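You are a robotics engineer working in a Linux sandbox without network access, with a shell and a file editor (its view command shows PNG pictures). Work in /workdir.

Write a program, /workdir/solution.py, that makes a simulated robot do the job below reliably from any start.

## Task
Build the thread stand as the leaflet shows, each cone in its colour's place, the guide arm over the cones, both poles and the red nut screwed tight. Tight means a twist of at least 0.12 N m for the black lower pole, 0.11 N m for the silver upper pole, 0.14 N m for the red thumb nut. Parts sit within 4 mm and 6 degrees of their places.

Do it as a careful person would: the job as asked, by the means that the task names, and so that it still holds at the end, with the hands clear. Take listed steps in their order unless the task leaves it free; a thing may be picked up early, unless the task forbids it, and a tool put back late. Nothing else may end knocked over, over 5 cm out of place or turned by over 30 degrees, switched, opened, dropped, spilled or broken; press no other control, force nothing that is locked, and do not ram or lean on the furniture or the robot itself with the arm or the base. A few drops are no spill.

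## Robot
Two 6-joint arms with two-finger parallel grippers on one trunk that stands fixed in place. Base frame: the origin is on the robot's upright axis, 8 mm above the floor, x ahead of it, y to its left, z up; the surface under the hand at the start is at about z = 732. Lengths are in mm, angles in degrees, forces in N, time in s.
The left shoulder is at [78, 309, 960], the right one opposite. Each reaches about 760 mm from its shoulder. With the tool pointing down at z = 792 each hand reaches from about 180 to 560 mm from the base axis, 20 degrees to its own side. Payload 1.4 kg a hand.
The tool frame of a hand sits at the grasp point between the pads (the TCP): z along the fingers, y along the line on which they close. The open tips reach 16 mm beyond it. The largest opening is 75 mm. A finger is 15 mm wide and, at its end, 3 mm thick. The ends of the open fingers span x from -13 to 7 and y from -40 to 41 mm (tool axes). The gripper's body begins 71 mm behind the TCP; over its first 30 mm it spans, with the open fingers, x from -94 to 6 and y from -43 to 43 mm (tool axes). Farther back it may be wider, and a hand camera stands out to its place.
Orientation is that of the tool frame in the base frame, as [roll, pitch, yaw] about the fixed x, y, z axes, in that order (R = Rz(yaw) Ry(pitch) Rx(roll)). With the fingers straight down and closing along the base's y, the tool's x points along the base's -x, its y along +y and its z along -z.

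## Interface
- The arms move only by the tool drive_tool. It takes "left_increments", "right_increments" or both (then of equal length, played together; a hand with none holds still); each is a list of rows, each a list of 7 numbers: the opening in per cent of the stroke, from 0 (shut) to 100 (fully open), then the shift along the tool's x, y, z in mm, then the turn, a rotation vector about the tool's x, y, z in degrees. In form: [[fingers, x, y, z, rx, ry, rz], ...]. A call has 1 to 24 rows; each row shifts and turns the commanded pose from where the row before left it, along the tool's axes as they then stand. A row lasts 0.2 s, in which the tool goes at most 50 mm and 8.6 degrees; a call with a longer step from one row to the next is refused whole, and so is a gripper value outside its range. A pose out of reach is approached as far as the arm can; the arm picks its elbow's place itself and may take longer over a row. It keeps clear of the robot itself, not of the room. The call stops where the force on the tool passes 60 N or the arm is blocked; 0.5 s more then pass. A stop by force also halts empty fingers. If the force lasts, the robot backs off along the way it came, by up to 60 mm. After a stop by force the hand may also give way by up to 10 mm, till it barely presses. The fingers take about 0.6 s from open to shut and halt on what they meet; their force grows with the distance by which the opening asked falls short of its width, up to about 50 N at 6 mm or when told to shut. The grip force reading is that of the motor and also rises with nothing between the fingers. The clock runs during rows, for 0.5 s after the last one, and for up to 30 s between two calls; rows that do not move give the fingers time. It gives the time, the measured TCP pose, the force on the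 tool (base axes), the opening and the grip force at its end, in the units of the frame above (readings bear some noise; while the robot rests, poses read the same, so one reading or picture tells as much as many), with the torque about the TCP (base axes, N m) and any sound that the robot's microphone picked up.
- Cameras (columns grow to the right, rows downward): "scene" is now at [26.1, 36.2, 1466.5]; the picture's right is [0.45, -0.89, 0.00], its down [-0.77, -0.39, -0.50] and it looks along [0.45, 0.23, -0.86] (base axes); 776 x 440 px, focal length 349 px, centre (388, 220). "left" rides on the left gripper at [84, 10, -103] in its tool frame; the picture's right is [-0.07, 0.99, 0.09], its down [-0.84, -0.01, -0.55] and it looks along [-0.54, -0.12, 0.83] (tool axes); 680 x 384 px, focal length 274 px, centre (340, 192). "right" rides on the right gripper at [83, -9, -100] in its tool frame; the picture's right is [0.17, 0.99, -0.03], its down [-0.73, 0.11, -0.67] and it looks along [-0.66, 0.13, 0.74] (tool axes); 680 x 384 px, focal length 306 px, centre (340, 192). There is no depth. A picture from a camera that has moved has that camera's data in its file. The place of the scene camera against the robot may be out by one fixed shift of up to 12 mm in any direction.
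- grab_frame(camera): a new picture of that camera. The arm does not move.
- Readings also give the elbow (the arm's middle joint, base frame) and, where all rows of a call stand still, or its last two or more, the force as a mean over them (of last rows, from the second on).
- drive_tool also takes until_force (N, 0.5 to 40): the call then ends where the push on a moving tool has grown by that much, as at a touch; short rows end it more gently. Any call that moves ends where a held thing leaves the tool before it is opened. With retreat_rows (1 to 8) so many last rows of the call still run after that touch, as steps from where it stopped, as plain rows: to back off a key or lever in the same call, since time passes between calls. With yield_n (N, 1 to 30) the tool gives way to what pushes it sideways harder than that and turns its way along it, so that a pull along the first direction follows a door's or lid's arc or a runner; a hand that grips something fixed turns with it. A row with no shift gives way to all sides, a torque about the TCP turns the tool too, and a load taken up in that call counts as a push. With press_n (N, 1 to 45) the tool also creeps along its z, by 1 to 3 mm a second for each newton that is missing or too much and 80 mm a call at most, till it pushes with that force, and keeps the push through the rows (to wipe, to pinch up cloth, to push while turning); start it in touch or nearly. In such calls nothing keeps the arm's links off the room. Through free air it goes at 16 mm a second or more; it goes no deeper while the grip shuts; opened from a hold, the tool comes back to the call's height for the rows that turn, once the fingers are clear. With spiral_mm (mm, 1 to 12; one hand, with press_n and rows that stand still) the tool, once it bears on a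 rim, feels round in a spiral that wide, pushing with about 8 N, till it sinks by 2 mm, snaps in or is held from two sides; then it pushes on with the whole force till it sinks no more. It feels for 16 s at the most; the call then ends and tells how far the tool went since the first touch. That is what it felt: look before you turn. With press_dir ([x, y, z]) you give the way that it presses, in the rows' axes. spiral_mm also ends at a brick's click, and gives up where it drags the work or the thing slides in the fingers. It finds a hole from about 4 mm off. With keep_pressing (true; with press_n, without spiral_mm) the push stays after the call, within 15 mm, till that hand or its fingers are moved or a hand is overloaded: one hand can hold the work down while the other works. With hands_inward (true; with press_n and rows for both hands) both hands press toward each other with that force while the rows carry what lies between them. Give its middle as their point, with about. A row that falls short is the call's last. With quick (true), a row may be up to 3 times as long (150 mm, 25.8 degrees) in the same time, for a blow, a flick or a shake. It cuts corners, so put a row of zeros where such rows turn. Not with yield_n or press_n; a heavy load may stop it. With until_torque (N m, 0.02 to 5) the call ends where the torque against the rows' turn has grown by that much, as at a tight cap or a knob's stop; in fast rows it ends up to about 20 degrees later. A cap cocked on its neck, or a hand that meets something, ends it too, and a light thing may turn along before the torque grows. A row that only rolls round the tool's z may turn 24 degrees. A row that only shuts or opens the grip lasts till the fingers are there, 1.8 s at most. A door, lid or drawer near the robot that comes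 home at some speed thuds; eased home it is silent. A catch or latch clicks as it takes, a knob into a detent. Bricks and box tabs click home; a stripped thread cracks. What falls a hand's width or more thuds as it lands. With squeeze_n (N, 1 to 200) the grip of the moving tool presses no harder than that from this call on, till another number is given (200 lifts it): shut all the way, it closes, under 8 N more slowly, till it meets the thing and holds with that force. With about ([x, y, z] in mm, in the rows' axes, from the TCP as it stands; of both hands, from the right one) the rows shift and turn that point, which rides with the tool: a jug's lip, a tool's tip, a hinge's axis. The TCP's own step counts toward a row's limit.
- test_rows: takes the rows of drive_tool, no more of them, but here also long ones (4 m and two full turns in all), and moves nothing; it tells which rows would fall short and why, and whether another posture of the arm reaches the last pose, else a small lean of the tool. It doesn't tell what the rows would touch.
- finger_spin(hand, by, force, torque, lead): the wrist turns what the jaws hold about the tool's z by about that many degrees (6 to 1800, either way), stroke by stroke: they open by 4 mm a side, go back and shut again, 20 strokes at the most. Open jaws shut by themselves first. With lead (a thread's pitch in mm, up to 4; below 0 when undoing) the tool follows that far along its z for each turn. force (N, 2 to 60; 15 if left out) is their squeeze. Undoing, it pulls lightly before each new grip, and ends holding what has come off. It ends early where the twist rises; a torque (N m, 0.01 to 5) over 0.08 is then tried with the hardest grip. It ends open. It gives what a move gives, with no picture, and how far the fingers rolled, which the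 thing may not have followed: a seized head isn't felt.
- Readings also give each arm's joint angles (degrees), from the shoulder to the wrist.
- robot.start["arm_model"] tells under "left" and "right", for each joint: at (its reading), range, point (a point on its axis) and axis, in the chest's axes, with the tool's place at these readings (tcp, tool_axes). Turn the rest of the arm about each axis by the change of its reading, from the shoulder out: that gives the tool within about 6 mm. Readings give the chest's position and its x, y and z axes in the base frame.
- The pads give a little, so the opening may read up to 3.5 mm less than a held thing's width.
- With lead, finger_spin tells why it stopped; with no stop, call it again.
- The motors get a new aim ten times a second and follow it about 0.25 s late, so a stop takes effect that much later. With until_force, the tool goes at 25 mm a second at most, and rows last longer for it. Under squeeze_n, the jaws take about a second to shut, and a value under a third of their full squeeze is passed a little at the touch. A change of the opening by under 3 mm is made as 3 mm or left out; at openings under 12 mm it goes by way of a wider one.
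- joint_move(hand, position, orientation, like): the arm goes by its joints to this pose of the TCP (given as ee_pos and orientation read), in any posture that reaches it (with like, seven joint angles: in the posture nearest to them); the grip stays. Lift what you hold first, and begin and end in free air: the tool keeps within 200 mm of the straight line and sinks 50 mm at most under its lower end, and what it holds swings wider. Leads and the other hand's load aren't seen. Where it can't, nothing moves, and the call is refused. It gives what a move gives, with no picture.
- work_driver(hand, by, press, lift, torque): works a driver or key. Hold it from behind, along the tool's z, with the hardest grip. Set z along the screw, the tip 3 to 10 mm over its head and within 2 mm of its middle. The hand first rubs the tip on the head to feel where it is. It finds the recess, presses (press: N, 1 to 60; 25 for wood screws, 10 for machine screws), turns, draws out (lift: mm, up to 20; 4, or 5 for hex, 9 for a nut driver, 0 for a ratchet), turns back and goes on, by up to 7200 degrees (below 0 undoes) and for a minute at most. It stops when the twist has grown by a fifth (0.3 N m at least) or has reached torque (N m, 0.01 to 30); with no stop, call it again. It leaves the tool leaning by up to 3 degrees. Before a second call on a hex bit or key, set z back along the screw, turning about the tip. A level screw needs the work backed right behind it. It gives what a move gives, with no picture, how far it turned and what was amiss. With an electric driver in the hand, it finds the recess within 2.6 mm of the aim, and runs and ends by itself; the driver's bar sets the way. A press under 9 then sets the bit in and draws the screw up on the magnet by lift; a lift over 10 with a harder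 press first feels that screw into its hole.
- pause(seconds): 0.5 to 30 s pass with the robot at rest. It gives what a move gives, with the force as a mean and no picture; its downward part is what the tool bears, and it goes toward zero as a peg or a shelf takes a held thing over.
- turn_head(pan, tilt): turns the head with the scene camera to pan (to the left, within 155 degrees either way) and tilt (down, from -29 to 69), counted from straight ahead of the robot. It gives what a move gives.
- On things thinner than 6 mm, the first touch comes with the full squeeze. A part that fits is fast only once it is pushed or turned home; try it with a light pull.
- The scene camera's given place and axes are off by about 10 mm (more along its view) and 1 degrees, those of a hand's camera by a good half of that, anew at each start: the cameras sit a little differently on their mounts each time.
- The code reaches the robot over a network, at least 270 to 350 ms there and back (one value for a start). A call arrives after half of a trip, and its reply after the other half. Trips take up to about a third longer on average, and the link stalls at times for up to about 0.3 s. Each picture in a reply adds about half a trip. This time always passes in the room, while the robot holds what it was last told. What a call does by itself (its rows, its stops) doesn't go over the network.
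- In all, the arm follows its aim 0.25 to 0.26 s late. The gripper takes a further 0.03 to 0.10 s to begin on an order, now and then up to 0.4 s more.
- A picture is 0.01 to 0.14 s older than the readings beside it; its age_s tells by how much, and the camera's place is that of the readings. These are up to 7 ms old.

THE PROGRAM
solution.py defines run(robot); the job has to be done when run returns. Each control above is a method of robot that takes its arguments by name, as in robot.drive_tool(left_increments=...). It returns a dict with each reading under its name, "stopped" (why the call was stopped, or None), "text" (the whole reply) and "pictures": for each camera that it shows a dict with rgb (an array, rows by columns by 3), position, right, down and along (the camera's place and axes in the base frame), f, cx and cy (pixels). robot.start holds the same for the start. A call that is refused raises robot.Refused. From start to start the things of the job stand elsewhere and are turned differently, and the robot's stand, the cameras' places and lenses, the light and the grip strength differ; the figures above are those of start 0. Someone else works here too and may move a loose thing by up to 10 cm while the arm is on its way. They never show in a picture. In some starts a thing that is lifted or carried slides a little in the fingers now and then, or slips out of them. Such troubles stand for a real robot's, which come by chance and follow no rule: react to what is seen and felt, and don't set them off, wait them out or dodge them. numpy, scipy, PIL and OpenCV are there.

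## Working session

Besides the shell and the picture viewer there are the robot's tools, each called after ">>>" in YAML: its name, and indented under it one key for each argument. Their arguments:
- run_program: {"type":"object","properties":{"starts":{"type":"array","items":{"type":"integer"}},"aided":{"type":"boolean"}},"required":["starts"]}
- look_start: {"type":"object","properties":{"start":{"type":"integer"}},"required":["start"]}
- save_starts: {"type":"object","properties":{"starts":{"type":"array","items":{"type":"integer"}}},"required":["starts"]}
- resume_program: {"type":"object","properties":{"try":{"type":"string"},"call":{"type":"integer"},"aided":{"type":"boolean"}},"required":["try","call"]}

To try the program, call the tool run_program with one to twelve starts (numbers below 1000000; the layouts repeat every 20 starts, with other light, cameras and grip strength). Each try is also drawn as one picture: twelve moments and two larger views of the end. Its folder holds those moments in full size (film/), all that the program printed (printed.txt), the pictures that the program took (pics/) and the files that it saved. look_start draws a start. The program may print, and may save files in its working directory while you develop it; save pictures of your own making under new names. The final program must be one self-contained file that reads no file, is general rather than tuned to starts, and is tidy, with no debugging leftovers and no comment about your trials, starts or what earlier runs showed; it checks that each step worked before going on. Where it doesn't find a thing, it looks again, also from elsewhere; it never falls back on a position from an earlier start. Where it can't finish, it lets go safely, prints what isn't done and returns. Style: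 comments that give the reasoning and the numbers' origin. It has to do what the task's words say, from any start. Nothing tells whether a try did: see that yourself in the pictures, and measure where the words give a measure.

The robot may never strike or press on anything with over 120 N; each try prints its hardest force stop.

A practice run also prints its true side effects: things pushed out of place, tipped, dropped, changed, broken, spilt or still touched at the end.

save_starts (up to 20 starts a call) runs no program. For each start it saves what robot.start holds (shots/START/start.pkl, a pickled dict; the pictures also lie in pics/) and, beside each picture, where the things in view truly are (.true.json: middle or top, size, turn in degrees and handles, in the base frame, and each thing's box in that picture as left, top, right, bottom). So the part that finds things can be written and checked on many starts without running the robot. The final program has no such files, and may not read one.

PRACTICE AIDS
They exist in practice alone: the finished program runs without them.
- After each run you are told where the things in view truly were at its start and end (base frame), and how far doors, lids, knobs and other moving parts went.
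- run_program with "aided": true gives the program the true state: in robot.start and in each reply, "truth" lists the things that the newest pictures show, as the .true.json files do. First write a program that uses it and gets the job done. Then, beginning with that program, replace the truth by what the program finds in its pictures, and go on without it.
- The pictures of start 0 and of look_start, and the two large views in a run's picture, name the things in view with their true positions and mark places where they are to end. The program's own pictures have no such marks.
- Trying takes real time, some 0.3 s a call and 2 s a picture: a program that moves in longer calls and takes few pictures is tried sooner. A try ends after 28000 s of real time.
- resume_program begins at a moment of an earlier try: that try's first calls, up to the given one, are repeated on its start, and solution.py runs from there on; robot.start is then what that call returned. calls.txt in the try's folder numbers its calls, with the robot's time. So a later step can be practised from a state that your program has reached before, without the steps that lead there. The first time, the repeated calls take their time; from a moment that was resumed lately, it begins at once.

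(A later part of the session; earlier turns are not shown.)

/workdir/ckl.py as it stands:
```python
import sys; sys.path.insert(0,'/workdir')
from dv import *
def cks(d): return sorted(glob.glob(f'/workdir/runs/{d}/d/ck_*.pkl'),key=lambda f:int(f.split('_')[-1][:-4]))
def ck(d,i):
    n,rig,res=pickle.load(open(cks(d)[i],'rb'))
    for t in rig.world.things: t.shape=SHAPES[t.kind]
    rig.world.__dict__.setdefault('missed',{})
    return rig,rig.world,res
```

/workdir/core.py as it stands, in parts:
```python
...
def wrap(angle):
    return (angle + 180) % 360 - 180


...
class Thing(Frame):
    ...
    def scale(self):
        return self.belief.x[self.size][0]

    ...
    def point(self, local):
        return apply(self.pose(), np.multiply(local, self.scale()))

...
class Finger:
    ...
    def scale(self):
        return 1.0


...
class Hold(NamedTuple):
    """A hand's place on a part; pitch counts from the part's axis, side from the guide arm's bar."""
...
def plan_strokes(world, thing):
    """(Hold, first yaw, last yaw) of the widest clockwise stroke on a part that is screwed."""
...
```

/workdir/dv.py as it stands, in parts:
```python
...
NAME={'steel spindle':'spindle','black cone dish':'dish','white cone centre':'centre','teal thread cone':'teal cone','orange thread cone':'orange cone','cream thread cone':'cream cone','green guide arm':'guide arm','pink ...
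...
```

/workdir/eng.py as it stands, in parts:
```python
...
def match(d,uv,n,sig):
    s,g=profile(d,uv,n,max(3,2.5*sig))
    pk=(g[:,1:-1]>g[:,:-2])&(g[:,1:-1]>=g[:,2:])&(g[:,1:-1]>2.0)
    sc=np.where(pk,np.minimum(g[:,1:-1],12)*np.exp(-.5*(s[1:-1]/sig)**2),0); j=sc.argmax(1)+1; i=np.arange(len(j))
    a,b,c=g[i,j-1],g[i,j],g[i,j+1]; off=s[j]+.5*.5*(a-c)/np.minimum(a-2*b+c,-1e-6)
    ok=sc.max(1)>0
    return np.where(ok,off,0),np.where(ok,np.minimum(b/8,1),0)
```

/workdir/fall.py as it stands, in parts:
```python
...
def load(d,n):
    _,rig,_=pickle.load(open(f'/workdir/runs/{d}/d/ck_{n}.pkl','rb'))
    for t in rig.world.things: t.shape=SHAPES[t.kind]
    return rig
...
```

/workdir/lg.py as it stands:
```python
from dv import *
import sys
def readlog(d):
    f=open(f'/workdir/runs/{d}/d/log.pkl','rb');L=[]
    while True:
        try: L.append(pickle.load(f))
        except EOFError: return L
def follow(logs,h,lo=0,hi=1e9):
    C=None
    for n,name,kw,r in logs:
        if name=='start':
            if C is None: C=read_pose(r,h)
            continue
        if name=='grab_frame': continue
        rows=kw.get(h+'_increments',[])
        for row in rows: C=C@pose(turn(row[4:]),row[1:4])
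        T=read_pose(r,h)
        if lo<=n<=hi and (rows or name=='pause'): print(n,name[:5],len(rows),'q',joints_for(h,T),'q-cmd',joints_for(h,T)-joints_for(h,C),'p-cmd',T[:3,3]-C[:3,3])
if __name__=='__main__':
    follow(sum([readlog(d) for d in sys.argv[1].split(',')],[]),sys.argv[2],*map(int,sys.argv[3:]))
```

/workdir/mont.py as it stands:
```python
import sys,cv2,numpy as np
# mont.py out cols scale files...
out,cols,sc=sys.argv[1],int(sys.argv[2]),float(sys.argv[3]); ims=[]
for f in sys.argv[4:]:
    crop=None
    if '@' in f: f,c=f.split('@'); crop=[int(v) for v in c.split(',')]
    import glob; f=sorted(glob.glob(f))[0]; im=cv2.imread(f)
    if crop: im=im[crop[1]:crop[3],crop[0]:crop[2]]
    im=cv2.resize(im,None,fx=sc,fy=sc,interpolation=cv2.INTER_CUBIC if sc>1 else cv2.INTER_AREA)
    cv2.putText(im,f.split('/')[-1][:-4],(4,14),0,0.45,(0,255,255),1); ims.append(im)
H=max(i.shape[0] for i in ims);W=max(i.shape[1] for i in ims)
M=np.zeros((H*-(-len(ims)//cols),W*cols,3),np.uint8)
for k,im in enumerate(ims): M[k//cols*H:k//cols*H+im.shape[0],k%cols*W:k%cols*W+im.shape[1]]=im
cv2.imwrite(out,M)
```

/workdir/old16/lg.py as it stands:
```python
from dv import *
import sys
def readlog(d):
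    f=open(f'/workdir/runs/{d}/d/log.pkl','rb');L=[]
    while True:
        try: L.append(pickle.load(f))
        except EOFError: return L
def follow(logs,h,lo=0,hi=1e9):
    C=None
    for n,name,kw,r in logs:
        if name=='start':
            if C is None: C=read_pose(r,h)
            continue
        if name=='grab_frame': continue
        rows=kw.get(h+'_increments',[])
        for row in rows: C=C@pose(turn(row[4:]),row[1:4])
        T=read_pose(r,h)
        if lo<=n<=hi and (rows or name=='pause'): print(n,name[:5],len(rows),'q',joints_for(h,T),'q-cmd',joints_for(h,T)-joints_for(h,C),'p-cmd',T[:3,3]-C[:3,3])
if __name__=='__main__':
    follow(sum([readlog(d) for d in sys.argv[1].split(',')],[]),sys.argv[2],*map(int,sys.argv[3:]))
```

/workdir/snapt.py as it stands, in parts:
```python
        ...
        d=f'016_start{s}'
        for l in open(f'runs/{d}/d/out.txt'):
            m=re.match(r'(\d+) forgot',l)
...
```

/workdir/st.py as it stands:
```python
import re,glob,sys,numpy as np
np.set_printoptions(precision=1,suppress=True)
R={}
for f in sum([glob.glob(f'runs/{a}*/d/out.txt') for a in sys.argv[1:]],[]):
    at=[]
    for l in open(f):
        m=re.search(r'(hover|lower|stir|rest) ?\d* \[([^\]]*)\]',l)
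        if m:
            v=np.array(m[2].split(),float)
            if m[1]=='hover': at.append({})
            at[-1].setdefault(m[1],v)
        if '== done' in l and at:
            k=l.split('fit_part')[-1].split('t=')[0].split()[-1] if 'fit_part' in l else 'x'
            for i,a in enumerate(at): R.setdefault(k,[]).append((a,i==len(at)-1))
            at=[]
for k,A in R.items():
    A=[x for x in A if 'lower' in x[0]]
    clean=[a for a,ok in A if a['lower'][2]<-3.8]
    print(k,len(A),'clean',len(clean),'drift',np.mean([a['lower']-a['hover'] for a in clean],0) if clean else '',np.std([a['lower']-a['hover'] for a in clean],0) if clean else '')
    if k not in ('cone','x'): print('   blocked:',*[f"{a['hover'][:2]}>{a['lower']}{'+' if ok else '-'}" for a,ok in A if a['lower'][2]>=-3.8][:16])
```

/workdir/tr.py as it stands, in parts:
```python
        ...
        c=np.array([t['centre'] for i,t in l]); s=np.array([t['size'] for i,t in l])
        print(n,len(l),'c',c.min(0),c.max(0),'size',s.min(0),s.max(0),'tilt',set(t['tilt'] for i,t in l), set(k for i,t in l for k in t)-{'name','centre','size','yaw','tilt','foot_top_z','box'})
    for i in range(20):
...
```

```bash
cd /workdir && cat > ins.sh <<'E'
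#!/bin/bash
# ins.sh dir from to [chars]
sed -n "/== done $2 /,/== done $3 /p" runs/$1/d/out.txt | grep -v "== done" | sed -E 's/^([0-9]+) +(hover|rest|pulled|!!)/\2@\1/; s/^[0-9]+ +//; s/ m [0-9.]+ F.*//; s/\[[^]]*\] [0-9]+ Hold.hand=(.[a-z]+.), height=([0-9.]+).*pitch=(-?[0-9]+).*/\1 h\2 p\3/; s/\[ *(-?[0-9]+\.[0-9]?)[0-9]* +(-?[0-9]+\.[0-9]?)[0-9]* +(-?[0-9]+\.[0-9]?)[0-9]* *\]/[\1 \2 \3]/; s/ [0-9.]+>[0-9.]+$//' | tr '\n' ';' | cut -c1-${4:-700}; echo
E
chmod +x ins.sh; ./ins.sh 029_start315 20 21 2600; for s in 029_start319 029_start320 027_start200 027_start202 027_start7; do ./ins.sh $s 20 21 500; done; python3 st.py 029 | tail -12
```

```text
nut 'left' h8 p56;refit nut 7.9 mm 2.5 deg;refit nut 8.1 mm 1.9 deg;hover@897 [0.7 0.2 3.6];lower 5 [0.7 0.0 0.3];stir 5 [0.4 0.6 0.6];refit nut 3.4 mm 3.0 deg;rest@902 [0.4 -1.4 5.6];refit nut 2.8 mm 3.9 deg;refit nut 0.7 mm 2.0 deg;hover@915 [-1.1 -0.4 2.2];lower 5 [0.5 -0.1 -0.4];stir 5 [-1.0 0.0 -0.5];refit nut 1.9 mm 2.2 deg;rest@920 [-0.1 -1.3 6.3];refit guide arm 0.9 mm 3.3 deg;hover@933 [0.4 -0.2 2.9];lower 5 [0.2 -0.7 0.8];stir 5 [-0.8 -1.2 0.6];rest@938 [-0.7 0.6 8.1];hover@951 [-0.5 1.9 1.9];lower 5 [0.1 -0.0 -0.3];stir 5 [-0.2 0.4 -0.0];refit nut 0.5 mm 1.0 deg;rest@956 [0.2 -1.6 5.2];refit nut 2.5 mm 1.2 deg;refit nut 2.8 mm 1.4 deg;refit upper pole 1.3 mm 0.5 deg;hover@966 [-1.8 0.4 3.4];lower 5 [1.2 0.5 0.0];stir 5 [0.3 -0.9 0.1];refit guide arm 1.6 mm 3.9 deg;rest@971 [-0.4 -1.1 6.5];refit guide arm 1.0 mm 1.7 deg;hover@984 [-0.6 -0.5 2.9];lower 5 [-0.2 -0.2 0.1];stir 5 [-0.5 -0.1 0.2];refit nut 1.9 mm 1.2 deg;rest@989 [-1.5 -0.5 6.0];hover@1001 [-1.3 0.8 3.1];lower 5 [-0.4 0.7 0.1];stir 5 [-0.6 1.4 0.5];refit nut 0.5 mm 0.7 deg;rest@1006 [-1.1 -0.4 5.4];refit nut 2.0 mm 1.6 deg;hover@1019 [0.5 -1.0 3.9];lower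 5 [1.3 -0.3 0.0];stir 5 [1.7 1.3 0.1];refit guide arm 2.6 mm 2.7 deg;refit nut 1.5 mm 1.5 deg;rest@1024 [-0.2 -0.6 3.7];refit upper pole 1.5 mm 0.8 deg;hover@1031 [0.0 0.0 2.4];lower 5 [1.1 0.3 -0.1];stir 5 [1.0 -0.1 -0.5];rest@1036 [0.3 -0.8 2.0];hover@1044 [-2.6 0.7 3.0];lower 5 [0.9 0.8 1.3];stir 5 [-0.6 1.3 1.2];rest@1049 [-2.2 2.5 3.9];!!@1050 Trying again: the nut doesn't find its seat;refit nut 0.6 mm 2.0 deg;hover@1063 [-0.1 -0.3 3.0];lower 5 [0.8 0.4 0.2];stir 5 [0.7 0.3 0.4];rest@1068 [-0.3 -0.6 1.3];hover@1074 [-1.2 -0.0 4.0];lower 5 [1.2 0.0 0.3];stir 5 [1.2 0.0 0.0];refit nut 1.0 mm 1.9 deg;rest@1079 [0.6 0.1 1.2];refit upper pole 1.4 mm 0.4 deg;hover@1084 [-1.5 -0.3 3.2];lower 5 [1.1 -0.5 0.1];stir 5 [0.8 0.4 0.2];rest@1089 [0.7 -0.0 2.2];refit nut 1.1 mm 0.1 deg;refit nut 1.3 mm 0.4 deg;hover@1094 [-0.9 1.0 3.5];lower 5 [1.8 -0.6 -0.8];stir 5 [1.8 -0.4 -0.9];rest@1099 [0.7 -0.8 -0.4];left [-0.1 -0.4 0.3];

nut 'left' h8 p42;hover@853 [-0.2 -0.0 2.2];lower 5 [0.8 0.3 -0.4];stir 5 [0.5 0.9 -0.2];rest@858 [-0.3 0.1 0.6];pulled@861 [1.9 0.3 12.8];hover@873 [-1.1 0.0 4.1];lower 5 [0.1 -0.3 1.1];stir 5 [-0.3 0.7 1.5];refit nut 0.8 mm 2.1 deg;rest@878 [-0.1 -0.2 2.6];hover@884 [-1.1 -0.5 3.1];lower 5 [0.5 -1.6 -0.6];stir 5 [0.7 0.0 -0.6];rest@889 [-0.0 0.0 0.5];pulled@892 [0.5 0.0 5.2];hover@902 [-0.7 -0.0 3.0];lower 5 [0.7 0.6 -0.0];stir 5 [0.7 0.6 0.1];rest@907 [0.0 0.1 1.0];pulled@910 [1.2 0.6 10.5];h

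nut 'left' h8 p56;hover@852 [-0.8 0.3 3.6];lower 5 [-0.3 0.0 -3.2];stir 5 [0.0 1.1 -2.7];refit nut 0.5 mm 0.4 deg;rest@857 [0.2 -0.3 -2.2];left [0.1 -0.5 -1.8];

nut 'left' h8 p56;hover@897 [-0.6 0.4 3.5];lower 5 [0.6 -0.5 -3.0];stir 5 [0.7 0.3 -3.0];rest@902 [0.5 0.0 -2.6];left [0.3 -0.2 -2.3];

nut 'right' h8 p42; [350. 0. 737.2]];nut 'left' h8 p36;hover@864 [-1.0 -0.0 2.8];lower 5 [0.5 -0.6 -2.5];stir 5 [0.7 -0.3 -2.5];rest@869 [-0. -0.8 -2.8];left [-0.2 -0.2 -2.5];

nut 'left' h8 p51;refit nut 4.5 mm 0.6 deg;hover@871 [-0.4 0.6 3.3];lower 5 [-0.2 -0.3 -2.0];stir 5 [-0.1 0.5 -2.3];rest@876 [-0.8 -0.3 -1.9];left [-0.2 -0.0 -1.6];

   blocked: [-0.8 -0.7]>[ 0.   0.5 -2.1]- [-0.6 -0.2]>[-0.6 -0.1 -2.2]- [-0.5  0.1]>[ 0.2 -0.1 -1.2]- [-0.8 -0.1]>[-1.6 -0.1 -1.5]+ [-0.7 -0.1]>[ 0.6  0.  -0.8]+ [-0.4  0. ]>[ 1.1 -0.4 -2.4]+ [-0.7  0.5]>[ 1.3  1.2 -1.5]+ [-0.4  0.2]>[ 5.6 -0.1 -1.7]- [-0.4 -0.7]>[-0.1 -0.7 -2. ]+ [-1.  -0.2]>[ 1.2 -0.3 -2.2]+ [-0.6 -0. ]>[ 5.4  0.3 -0.9]- [-0.2 -0.2]>[-1.4 -0.2 -1.9]+ [-0.7 -0.9]>[-0.4 -0.4 -1.3]+ [-0.2  0.3]>[-2.3  0.2 -1. ]+ [-1.   0.1]>[ 0.5  0.4 -2. ]+ [-1.1 -0.4]>[ 1.2 -0.5 -1.6]+
dish 30 clean 25 drift [ 0.   0.2 -8.5] [1.1 1.  1.7]
   blocked: [-0.2  0.4]>[ 5.7 -1.4  0.6]+ [-0.5  0.1]>[ 0.4 -0.6 -2.7]+ [-0.5  0.1]>[-0.1 -0.1 -3. ]+ [-0.6  0.3]>[-0.4 -0.4 -3.1]+ [-0.3  0.1]>[-1.8  0.9 -3.7]+
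centre 34 clean 22 drift [-0.1  0.1 -8.7] [1.3 0.8 2.1]
   blocked: [-0.9  0.1]>[ 0.4  0.1 -3.5]+ [-0.8  0.2]>[-0.4 -0.7 -3. ]+ [-0.2  0. ]>[-1.7  0.5 -3.8]+ [-0.7  0.5]>[-1.5  0.1 -3.8]+ [-0.6 -0.3]>[ 0.4 -0.6 -2. ]- [-0.8  0.1]>[-1.5 -0.2 -1.4]- [-0.8  0. ]>[-0.9 -0.4 -1.9]- [-0.2 -0.2]>[-1.9 -0.1 -3.7]+ [-0.   0.2]>[-1.5 -1.2 -3.4]+ [-0.6 -0.5]>[-0.4 -0.1 -1.8]- [-1.5 -0.5]>[ 0.9  0.5 -3. ]+ [-0.6 -0.5]>[ 0.2  0.1 -3.5]+
cone 30 clean 23 drift [-0.1 -0.3 -8.3] [1.3 0.8 1.4]
arm 11 clean 10 drift [ 0.3 -0.1 -9.7] [0.6 0.6 2. ]
   blocked: [-0.7  0.1]>[ 3.7 -0.4  0.8]-
nut 29 clean 0 drift  
   blocked: [-1.1  0.1]>[ 2.3  0.9 -0.3]- [-1.3  0.6]>[ 0.   1.8 -1.6]+ [-0.8 -1. ]>[-0.   0.1 -3.4]+ [-0.3 -0.4]>[ 0.6  0.3 -2.5]+ [-1.  -0.3]>[ 1.3  0.6 -1.4]+ [-0.2 -0.1]>[ 0.8  0.4 -0.4]- [-1.2  0. ]>[ 0.2 -0.3  1.2]- [-1.1 -0.5]>[ 0.6 -1.6 -0.6]- [-0.7 -0. ]>[ 0.7  0.7 -0. ]- [-1.9  0.1]>[ 0.2 -0.2 -0.6]+ [0.8 0.3]>[0.7 0.1 0.4]- [-1.2 -0.5]>[ 0.6 -0.2 -0.5]- [ 0.4 -0.3]>[ 0.3 -0.8  0.9]- [-0.5  1.9]>[ 0.2 -0.  -0.3]- [-1.9  0.5]>[1.2 0.5 0. ]- [-0.6 -0.5]>[-0.2 -0.3  0.1]-
eyelet 15 clean 14 drift [ 1.2 -0.1 -7.3] [0.8 0.7 0.4]
   blocked: [-1.2 -0.2]>[-0.8  0.1 -3.7]+
```

```bash
cd /workdir && cat > nt.py <<'E'
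import sys,re;sys.path[:0]=['/workdir']
from lg import *
for d in sys.argv[1:]:
    L=readlog(d);txt=open(f'runs/{d}/d/out.txt').read();txt=txt[txt.index('== done 20'):txt.index('== done 21')]
    ev={int(m[1]):m[2] for m in re.finditer(r'(\d+) +(hover|rest|left)',txt)};K={};out=[]
    for n,name,kw,r in L:
        for t in r.get('truth',[]): K[NAME.get(t['name'])]=t
        if n in ev:
            a,p=K['nut'],K['upper pole'];out.append('%s%d(%d,%d,%d t%d/%d y%d)'%(ev[n][0],n,*np.subtract(a['centre'],p['centre'])[:2],a['foot_top_z'][0]-p['foot_top_z'][1],a['tilt'],p['tilt'],wrap(a['yaw']-p['yaw'])))
    print(d,*out[:30])
E
python3 nt.py 029_start315 029_start319 029_start309 029_start320 029_start307 029_start313 029_start314 029_start316 029_start317 029_start318; ls runs/029_start315/d | grep -E "^o09(3[0-9])"
```

```text
o0937.jpg
o0938.jpgTraceback (most recent call last):
  File "/workdir/nt.py", line 2, in <module>
    from lg import *
  File "/workdir/lg.py", line 1, in <module>
    from dv import *
  File "/workdir/dv.py", line 2, in <module>
    from core import *
  File "/workdir/core.py", line 15, in <module>
    from scipy.spatial import ConvexHull
    from ._kdtree import *
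    from ._ckdtree import cKDTree, cKDTreeNode  # type: ignore[import-not-found]
    ^^^^^^^^^^^^^^^^^^^^^^^^^^^^^^^^^^^^^^^^^^
  File "scipy/spatial/_ckdtree.pyx", line 11, in init scipy.spatial._ckdtree
    from ._base import *
    from ._sputils import (asmatrix, check_reshape_kwargs, check_shape,
                           get_sum_dtype, isdense, isscalarlike, _todata,
                           matrix, validateaxis, getdtype, is_pydata_spmatrix)
    from scipy._lib._util import np_long, np_ulong
    from scipy._lib._array_api import (Array, array_namespace, is_lazy_array,
                                       is_numpy, is_marray, xp_result_device,
                                       xp_size, xp_result_type)
    from scipy._lib.array_api_compat import (
    ...<11 lines>...
    )
    from numpy import *  # noqa: F403  # pyright: ignore[reportWildcardImportFromLibrary]
    ^^^^^^^^^^^^^^^^^^^
  File "<frozen importlib._bootstrap>", line 1418, in _handle_fromlist
  File "<frozen importlib._bootstrap>", line 1420, in _handle_fromlist
    import numpy.f2py as f2py
    from . import diagnose, f2py2e
    from . import (
    ...<8 lines>...
    )
    from .crackfortran import markoutercomma
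    from pathlib import Path
    from ._local import *
    import ntpath
  File "<frozen importlib._bootstrap>", line 1360, in _find_and_load
  File "<frozen importlib._bootstrap>", line 1331, in _find_and_load_unlocked
  File "<frozen importlib._bootstrap>", line 935, in _load_unlocked
  File "<frozen importlib._bootstrap>", line 1176, in exec_module
  File "<frozen ntpath>", line 172, in <module>
  File "/workdir/nt.py", line 4, in <module>
    L=readlog(d);txt=open(f'runs/{d}/d/out.txt').read();txt=txt[txt.index('== done 20'):txt.index('== done 21')]
      ^^^^^^^
NameError: name 'readlog' is not defined
```

```bash
cd /workdir && mv nt.py nutlog.py && rm -f __pycache__/nt.* && python3 nutlog.py 029_start315 029_start319 029_start309 029_start320 029_start307 029_start313 029_start314 029_start316 029_start317 029_start318 2>&1 | tail -12; python3 mont.py m.png 2 1.2 runs/029_start315/d/o0937.jpg runs/029_start315/d/o0938.jpg 'runs/029_start315/d/0937_*.png' 'runs/029_start315/d/0938_*.png'
```

```text
029_start315 h897(0,0,-3 t0/0 y174) r902(0,0,-3 t0/0 y175) h915(0,0,-2 t2/0 y177) r920(0,0,-3 t2/0 y177) h933(2,2,0 t1/0 y178) r938(0,2,-1 t1/0 y178) h951(0,0,-3 t0/0 y178) r956(0,0,-3 t0/0 y177) h966(-1,0,-4 t1/1 y179) r971(0,0,-4 t0/0 y178) h984(0,0,-3 t0/0 y177) r989(0,0,-3 t0/0 y177) h1001(-1,1,-4 t1/1 y177) r1006(0,0,-3 t0/0 y178) h1019(-2,-1,-1 t2/0 y178) r1024(0,0,-3 t0/0 y177) h1031(0,1,-3 t0/0 y177) r1036(-1,0,-3 t0/0 y176) h1044(-4,5,-1 t2/0 y177) r1049(-2,4,-1 t3/0 y177) h1063(-1,0,-1 t0/0 y176) r1068(0,0,-3 t0/0 y176) h1074(-2,1,0 t0/0 y176) r1079(1,0,-3 t0/0 y174) h1084(-2,1,0 t1/0 y174) r1089(0,0,-2 t2/0 y174) h1094(-1,2,0 t1/0 y173) r1099(0,-1,-3 t0/0 y172) l1103(0,0,-3 t0/0 y172)
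029_start319 h853(0,-1,1 t0/0 y131) r858(0,0,-1 t0/0 y132) h873(-1,0,2 t0/0 y140) r878(0,-1,1 t4/0 y141) h884(-1,0,2 t0/0 y140) r889(0,0,-1 t0/0 y139) h902(0,0,1 t0/0 y140) r907(0,0,-1 t2/0 y141) h923(-1,0,2 t3/0 y139) r928(0,0,-1 t0/0 y140) l932(0,0,-1 t0/0 y140)
029_start309 h962(-3,-3,0 t1/0 y77) r967(0,0,-2 t0/0 y79) h979(0,0,3 t0/0 y80) r984(0,0,-2 t0/0 y80) l988(0,0,-2 t0/0 y80)
029_start320 h852(-1,-1,3 t1/0 y-95) r857(0,0,-3 t0/0 y-90) l861(0,0,-2 t0/0 y-90)
029_start307 h847(0,0,3 t1/0 y39) r852(0,0,-3 t0/0 y39) l856(-1,0,-3 t0/0 y39)
029_start313 h833(0,0,2 t1/0 y-139) r838(-1,0,-2 t0/0 y-139) l842(0,0,-2 t0/0 y-139)
029_start314 h862(0,0,3 t0/0 y-180) r867(0,0,-4 t0/0 y-179) l871(0,0,-4 t0/0 y-179)
029_start316 h890(2,0,-1 t0/0 y-60) r895(4,1,2 t1/0 y-61) h907(0,1,1 t1/0 y-60) r912(0,0,-4 t0/0 y-60) l916(0,0,-4 t0/0 y-60)
029_start317 h822(-1,-1,2 t0/0 y36) r827(1,0,-1 t0/0 y36) l831(0,0,-1 t0/0 y36)
029_start318 h788(0,0,3 t1/0 y114) r793(1,0,-2 t0/0 y114) l797(0,0,-2 t0/0 y114)
```

View /workdir/m.png

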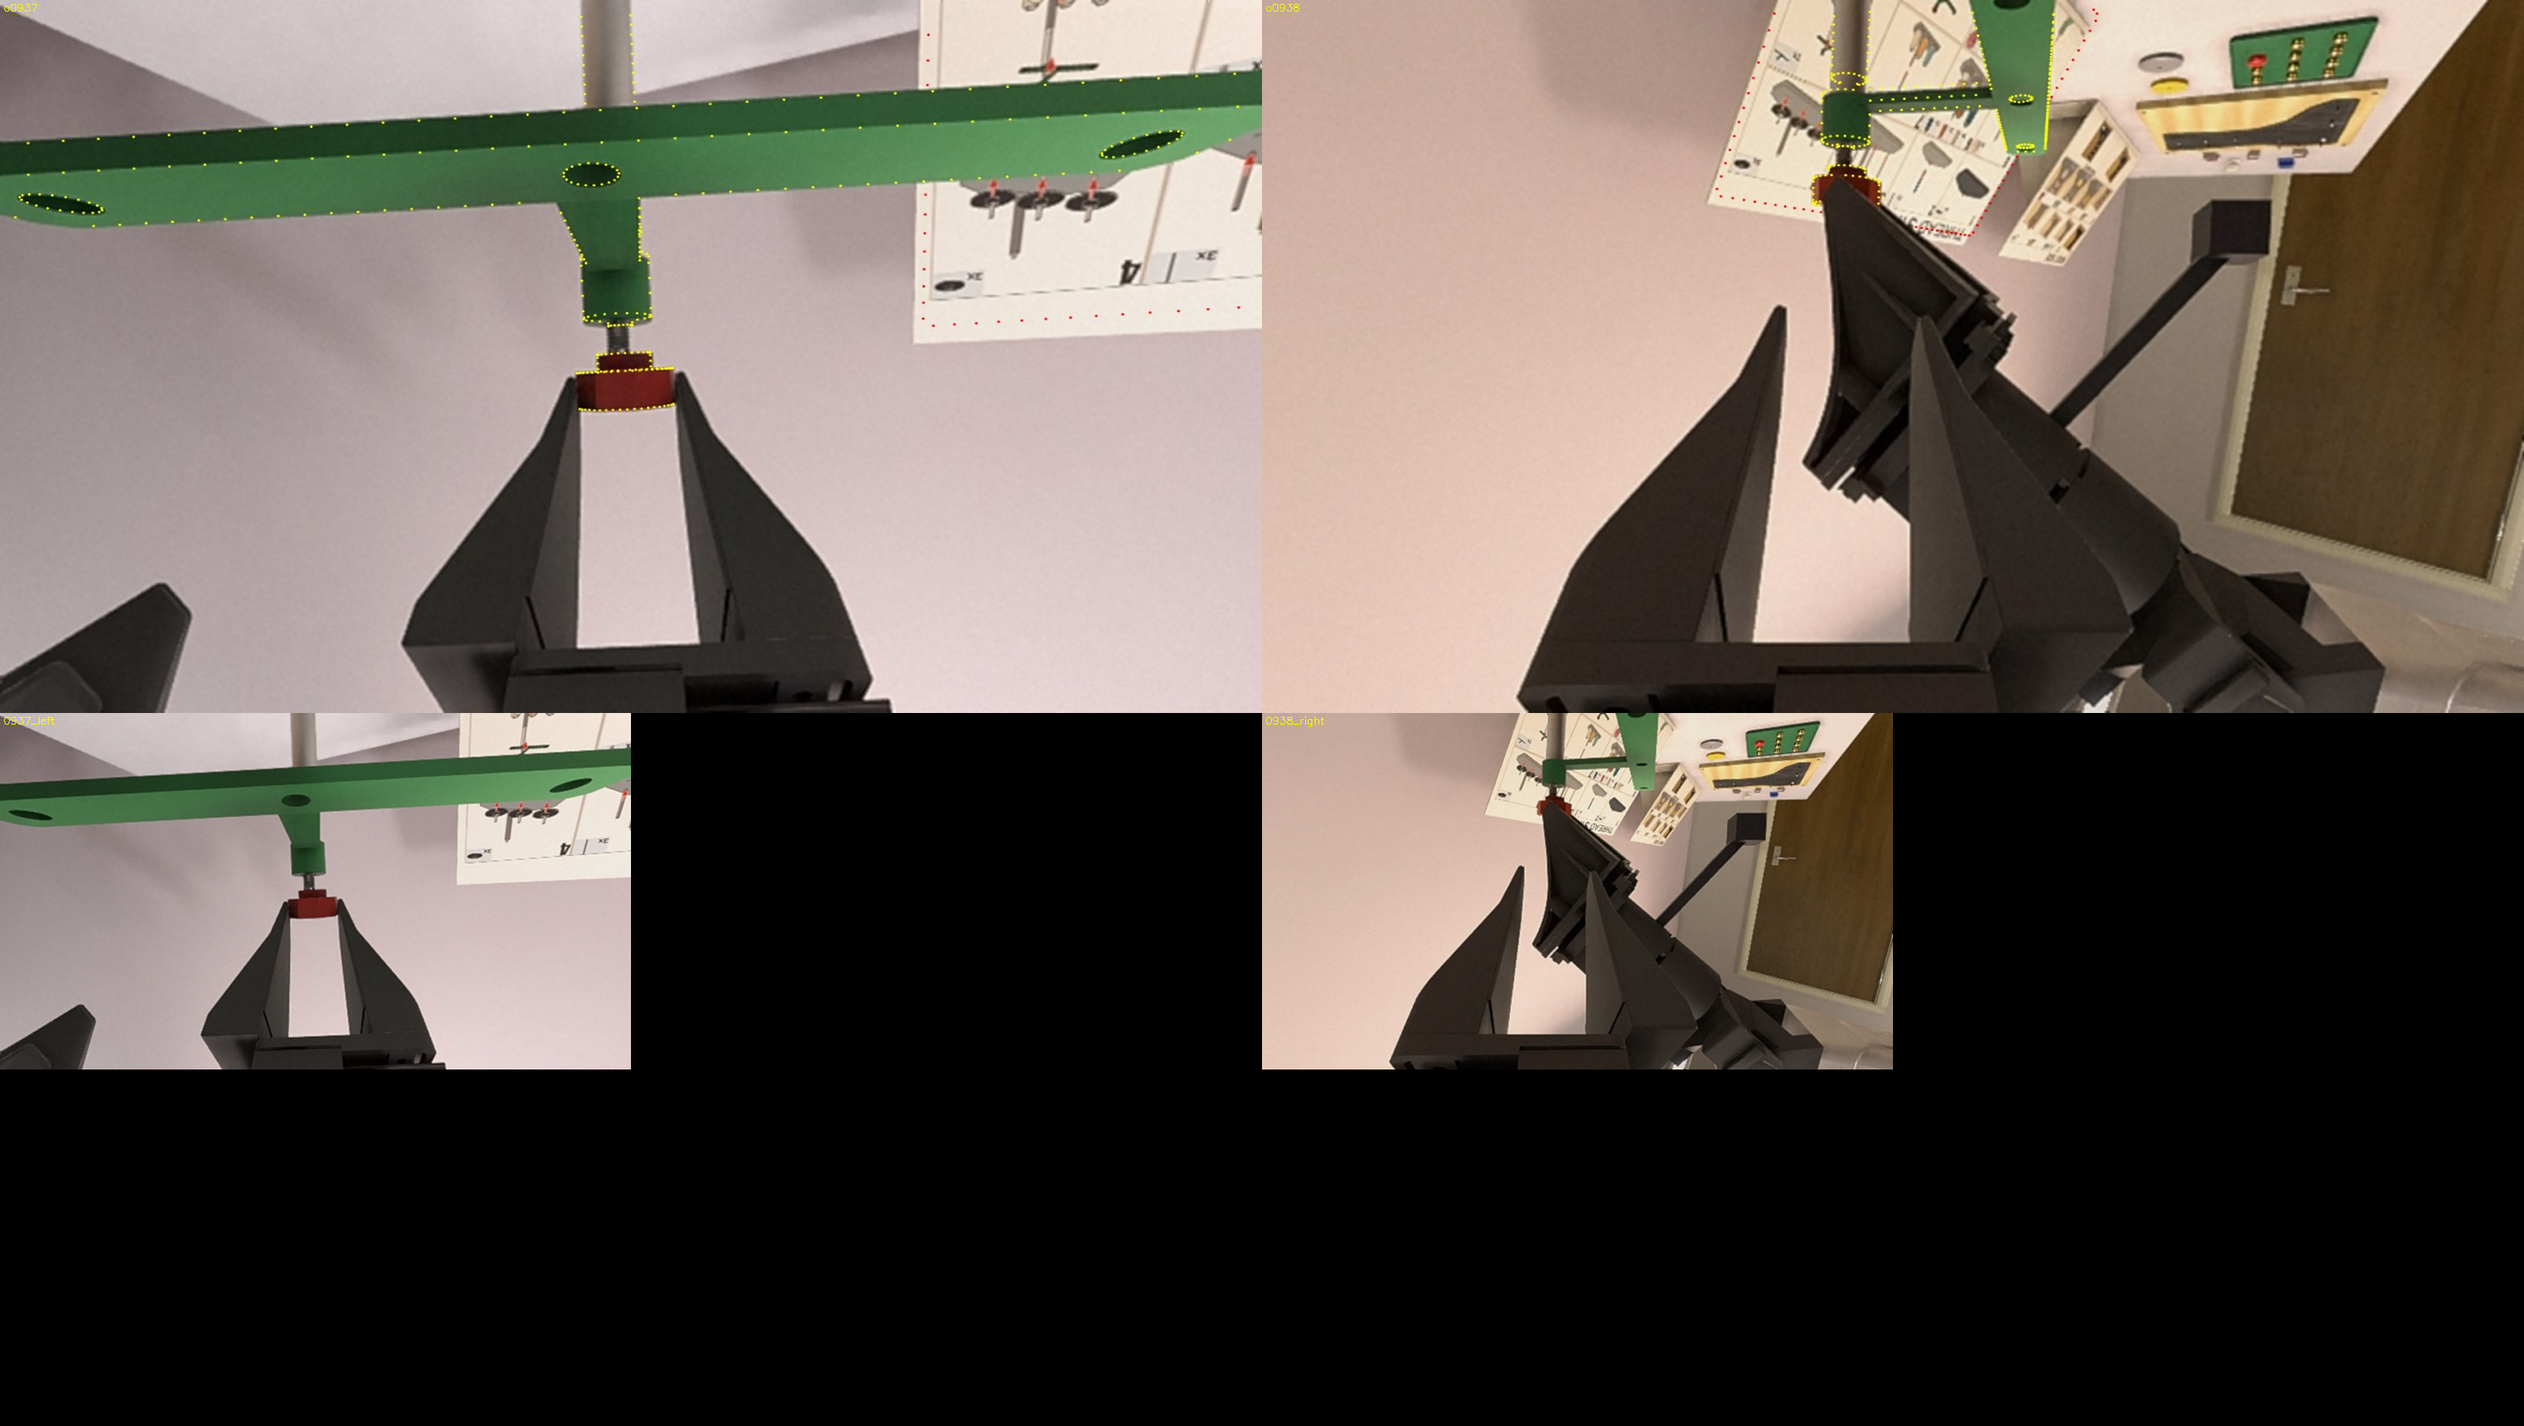

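```bash
cd /workdir && cat > bz.py <<'E'
"""believed minus true place (foot frame heights) of the stand's upper parts at the checkpoints"""
import sys,re;sys.path[:0]=['/workdir']
from lg import *
import pickle
for d in sorted(sum([glob.glob(f'runs/{a}*') for a in sys.argv[2:]],[])):
    L=readlog(d[5:]);marks={int(m[1]):m[2] for l in open(d+'/d/out.txt') for m in [re.match(r'(\d+) == done (\w+)',l)] if m}
    K={};out=[]
    for n,name,kw,r in L:
        for t in r.get('truth',[]): K[NAME.get(t['name'])]=t
        if marks.get(n) in sys.argv[1].split(','):
            _,rig,_=pickle.load(open(f'{d}/d/ck_{n}.pkl','rb'));w=rig.world;s=marks[n]+':'
            for k in ('lower pole','upper pole','guide arm','nut'):
                t=w.one(k)
                if t and t.built: s+=' %s%.1f'%(k[0],t.point(SHAPES[k].cloud)[:,2].max()-K[k]['foot_top_z'][1])
            out.append(s)
    print(d[5:],' | '.join(out))
E
python3 bz.py 19,20,21,22,24 029; ./ins.sh 029_start315 19 20 900
```

```text
029_start307 19: l0.7 u1.1 | 20: l0.7 u0.6 g0.5 | 21: l0.6 u0.3 g0.3 n1.2 | 22: l0.7 u0.0 g1.1 n0.5 | 24: l0.7 u0.1 g0.9 n-0.8
029_start309 19: l2.2 u3.3 | 20: l2.2 u3.4 g2.7 | 21: l2.9 u0.7 g-0.3 n1.2 | 22: l3.1 u1.9 g0.9 n1.9 | 24: l3.0 u2.3 g2.0 n1.2
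029_start313 19: l0.1 u0.9 | 20: l0.2 u0.6 g0.9 | 21: l0.2 u0.6 g0.6 n1.5 | 22: l0.2 u0.6 g0.4 n0.2 | 24: l0.2 u0.5 g1.4 n0.6
029_start314 19: l-0.5 u0.2 | 20: l-0.5 u-0.2 g-0.2 | 21: l-0.5 u-0.1 g-1.1 n0.9 | 22: l-0.5 u-0.3 g-1.4 n-1.0 | 24: l-0.5 u-0.3 g0.6 n-1.2
029_start315 19: l-3.9 u-2.8 | 20: l-3.9 u-3.1 g0.3 | 21: l-4.0 u-5.0 g-3.5 n-2.6
029_start316 19: l-1.0 u0.1 | 20: l-0.9 u0.0 g0.8 | 21: l-1.0 u-0.3 g-1.0 n1.3 | 22: l-1.0 u-0.6 g-1.3 n-0.5 | 24: l-1.0 u-0.7 g0.7 n-0.8
029_start317 19: l1.0 u1.8 | 20: l1.0 u1.8 g1.9 | 21: l0.9 u1.7 g0.7 n2.0 | 22: l1.0 u1.4 g-1.6 n0.7 | 24: l1.0 u1.5 g6.2 n0.5
029_start318 19: l-3.5 u-3.2 | 20: l-3.5 u-3.3 g-4.4 | 21: l-3.5 u-3.3 g-4.4 n-3.6 | 22: l-3.5 u-3.6 g-4.7 n-3.3 | 24: l-3.5 u-3.7 g-4.2 n-4.8
029_start319 19: l-1.7 u-0.6 | 20: l-1.6 u-0.9 g-1.8 | 21: l-1.6 u-1.1 g-1.9 n-0.6 | 22: l-1.3 u-1.1 g-1.8 n-1.7 | 24: l-1.3 u-1.1 g-1.9 n-2.0
029_start320 19: l2.2 u3.8 | 20: l2.1 u3.7 g2.4 | 21: l2.1 u3.7 g2.7 n3.7 | 22: l2.1 u3.4 g2.3 n2.8 | 24: l2.1 u3.4 g2.5 n2.4
guide arm 'left' h9.5 p51;hover@860 [-0.9 0.2 3.5];lower 6 [-1.0 -0.4 -9.1];lower 17 [-0.4 0.3 -21.5];lower 33 [0.3 -0.4 -28.6];rest@866 [0.0 -0.3 -28.3];left [0.4 -0.2 -24.8];
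```

```bash
cd /workdir && cat > p.py <<'E'
from ckl import *
from lg import readlog
import re
for d in sorted(glob.glob('runs/027*')+glob.glob('runs/029*')):
    d=d[5:]
    try: rig,w,res=ck(d,22)
    except IndexError: rig,w,res=ck(d,21)
    n20=int(cks(d)[20].split('_')[-1][:-4]);K={}
    for n,name,kw,r in readlog(d):
        if n>n20+1: break
        for t in r.get('truth',[]): K[NAME.get(t['name'])]=t
    s=w.one('foot').scale()
    try: h,a,b=plan_strokes(w,w.one('upper pole'));o=(tuple(h)[:4],round(a-b))
    except Trouble as e: o=e
    print(d,o,'guide top under stud top %.1f'%((K['upper pole']['foot_top_z'][1]-K['guide arm']['foot_top_z'][1])/s),'tilt',K['guide arm']['tilt'])
print(UPPER_TOP-UPPER_SHOULDER-SHAPES['guide arm'].high[2],THREADS)
E
python3 p.py
```

```text
027_start129 no hand can turn the upper pole guide top under stud top 8.1 tilt 2
027_start134 (('left', 45, 11, 72), 20) guide top under stud top 7.8 tilt 2
027_start136 no hand can turn the upper pole guide top under stud top 8.1 tilt 2
027_start137 no hand can turn the upper pole guide top under stud top 8.0 tilt 2
027_start200 no hand can turn the upper pole guide top under stud top 9.0 tilt 2
027_start202 no hand can turn the upper pole guide top under stud top 8.1 tilt 2
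027_start204 no hand can turn the upper pole guide top under stud top 9.2 tilt 2
027_start7 no hand can turn the upper pole guide top under stud top 8.8 tilt 2
029_start307 no hand can turn the upper pole guide top under stud top 9.8 tilt 0
029_start309 no hand can turn the upper pole guide top under stud top 8.1 tilt 2
029_start313 no hand can turn the upper pole guide top under stud top 8.8 tilt 2
029_start314 (('left', 45, 11, 72), 20) guide top under stud top 7.8 tilt 2Traceback (most recent call last):
  File "/workdir/p.py", line 6, in <module>
    try: rig,w,res=ck(d,22)
                   ~~^^^^^^
  File "/workdir/ckl.py", line 5, in ck
    n,rig,res=pickle.load(open(cks(d)[i],'rb'))
                               ~~~~~~^^^
IndexError: list index out of range

During handling of the above exception, another exception occurred:

Traceback (most recent call last):
  File "/workdir/p.py", line 7, in <module>
    except IndexError: rig,w,res=ck(d,21)
                                 ~~^^^^^^
  File "/workdir/ckl.py", line 5, in ck
    n,rig,res=pickle.load(open(cks(d)[i],'rb'))
                               ~~~~~~^^^
IndexError: list index out of range
```

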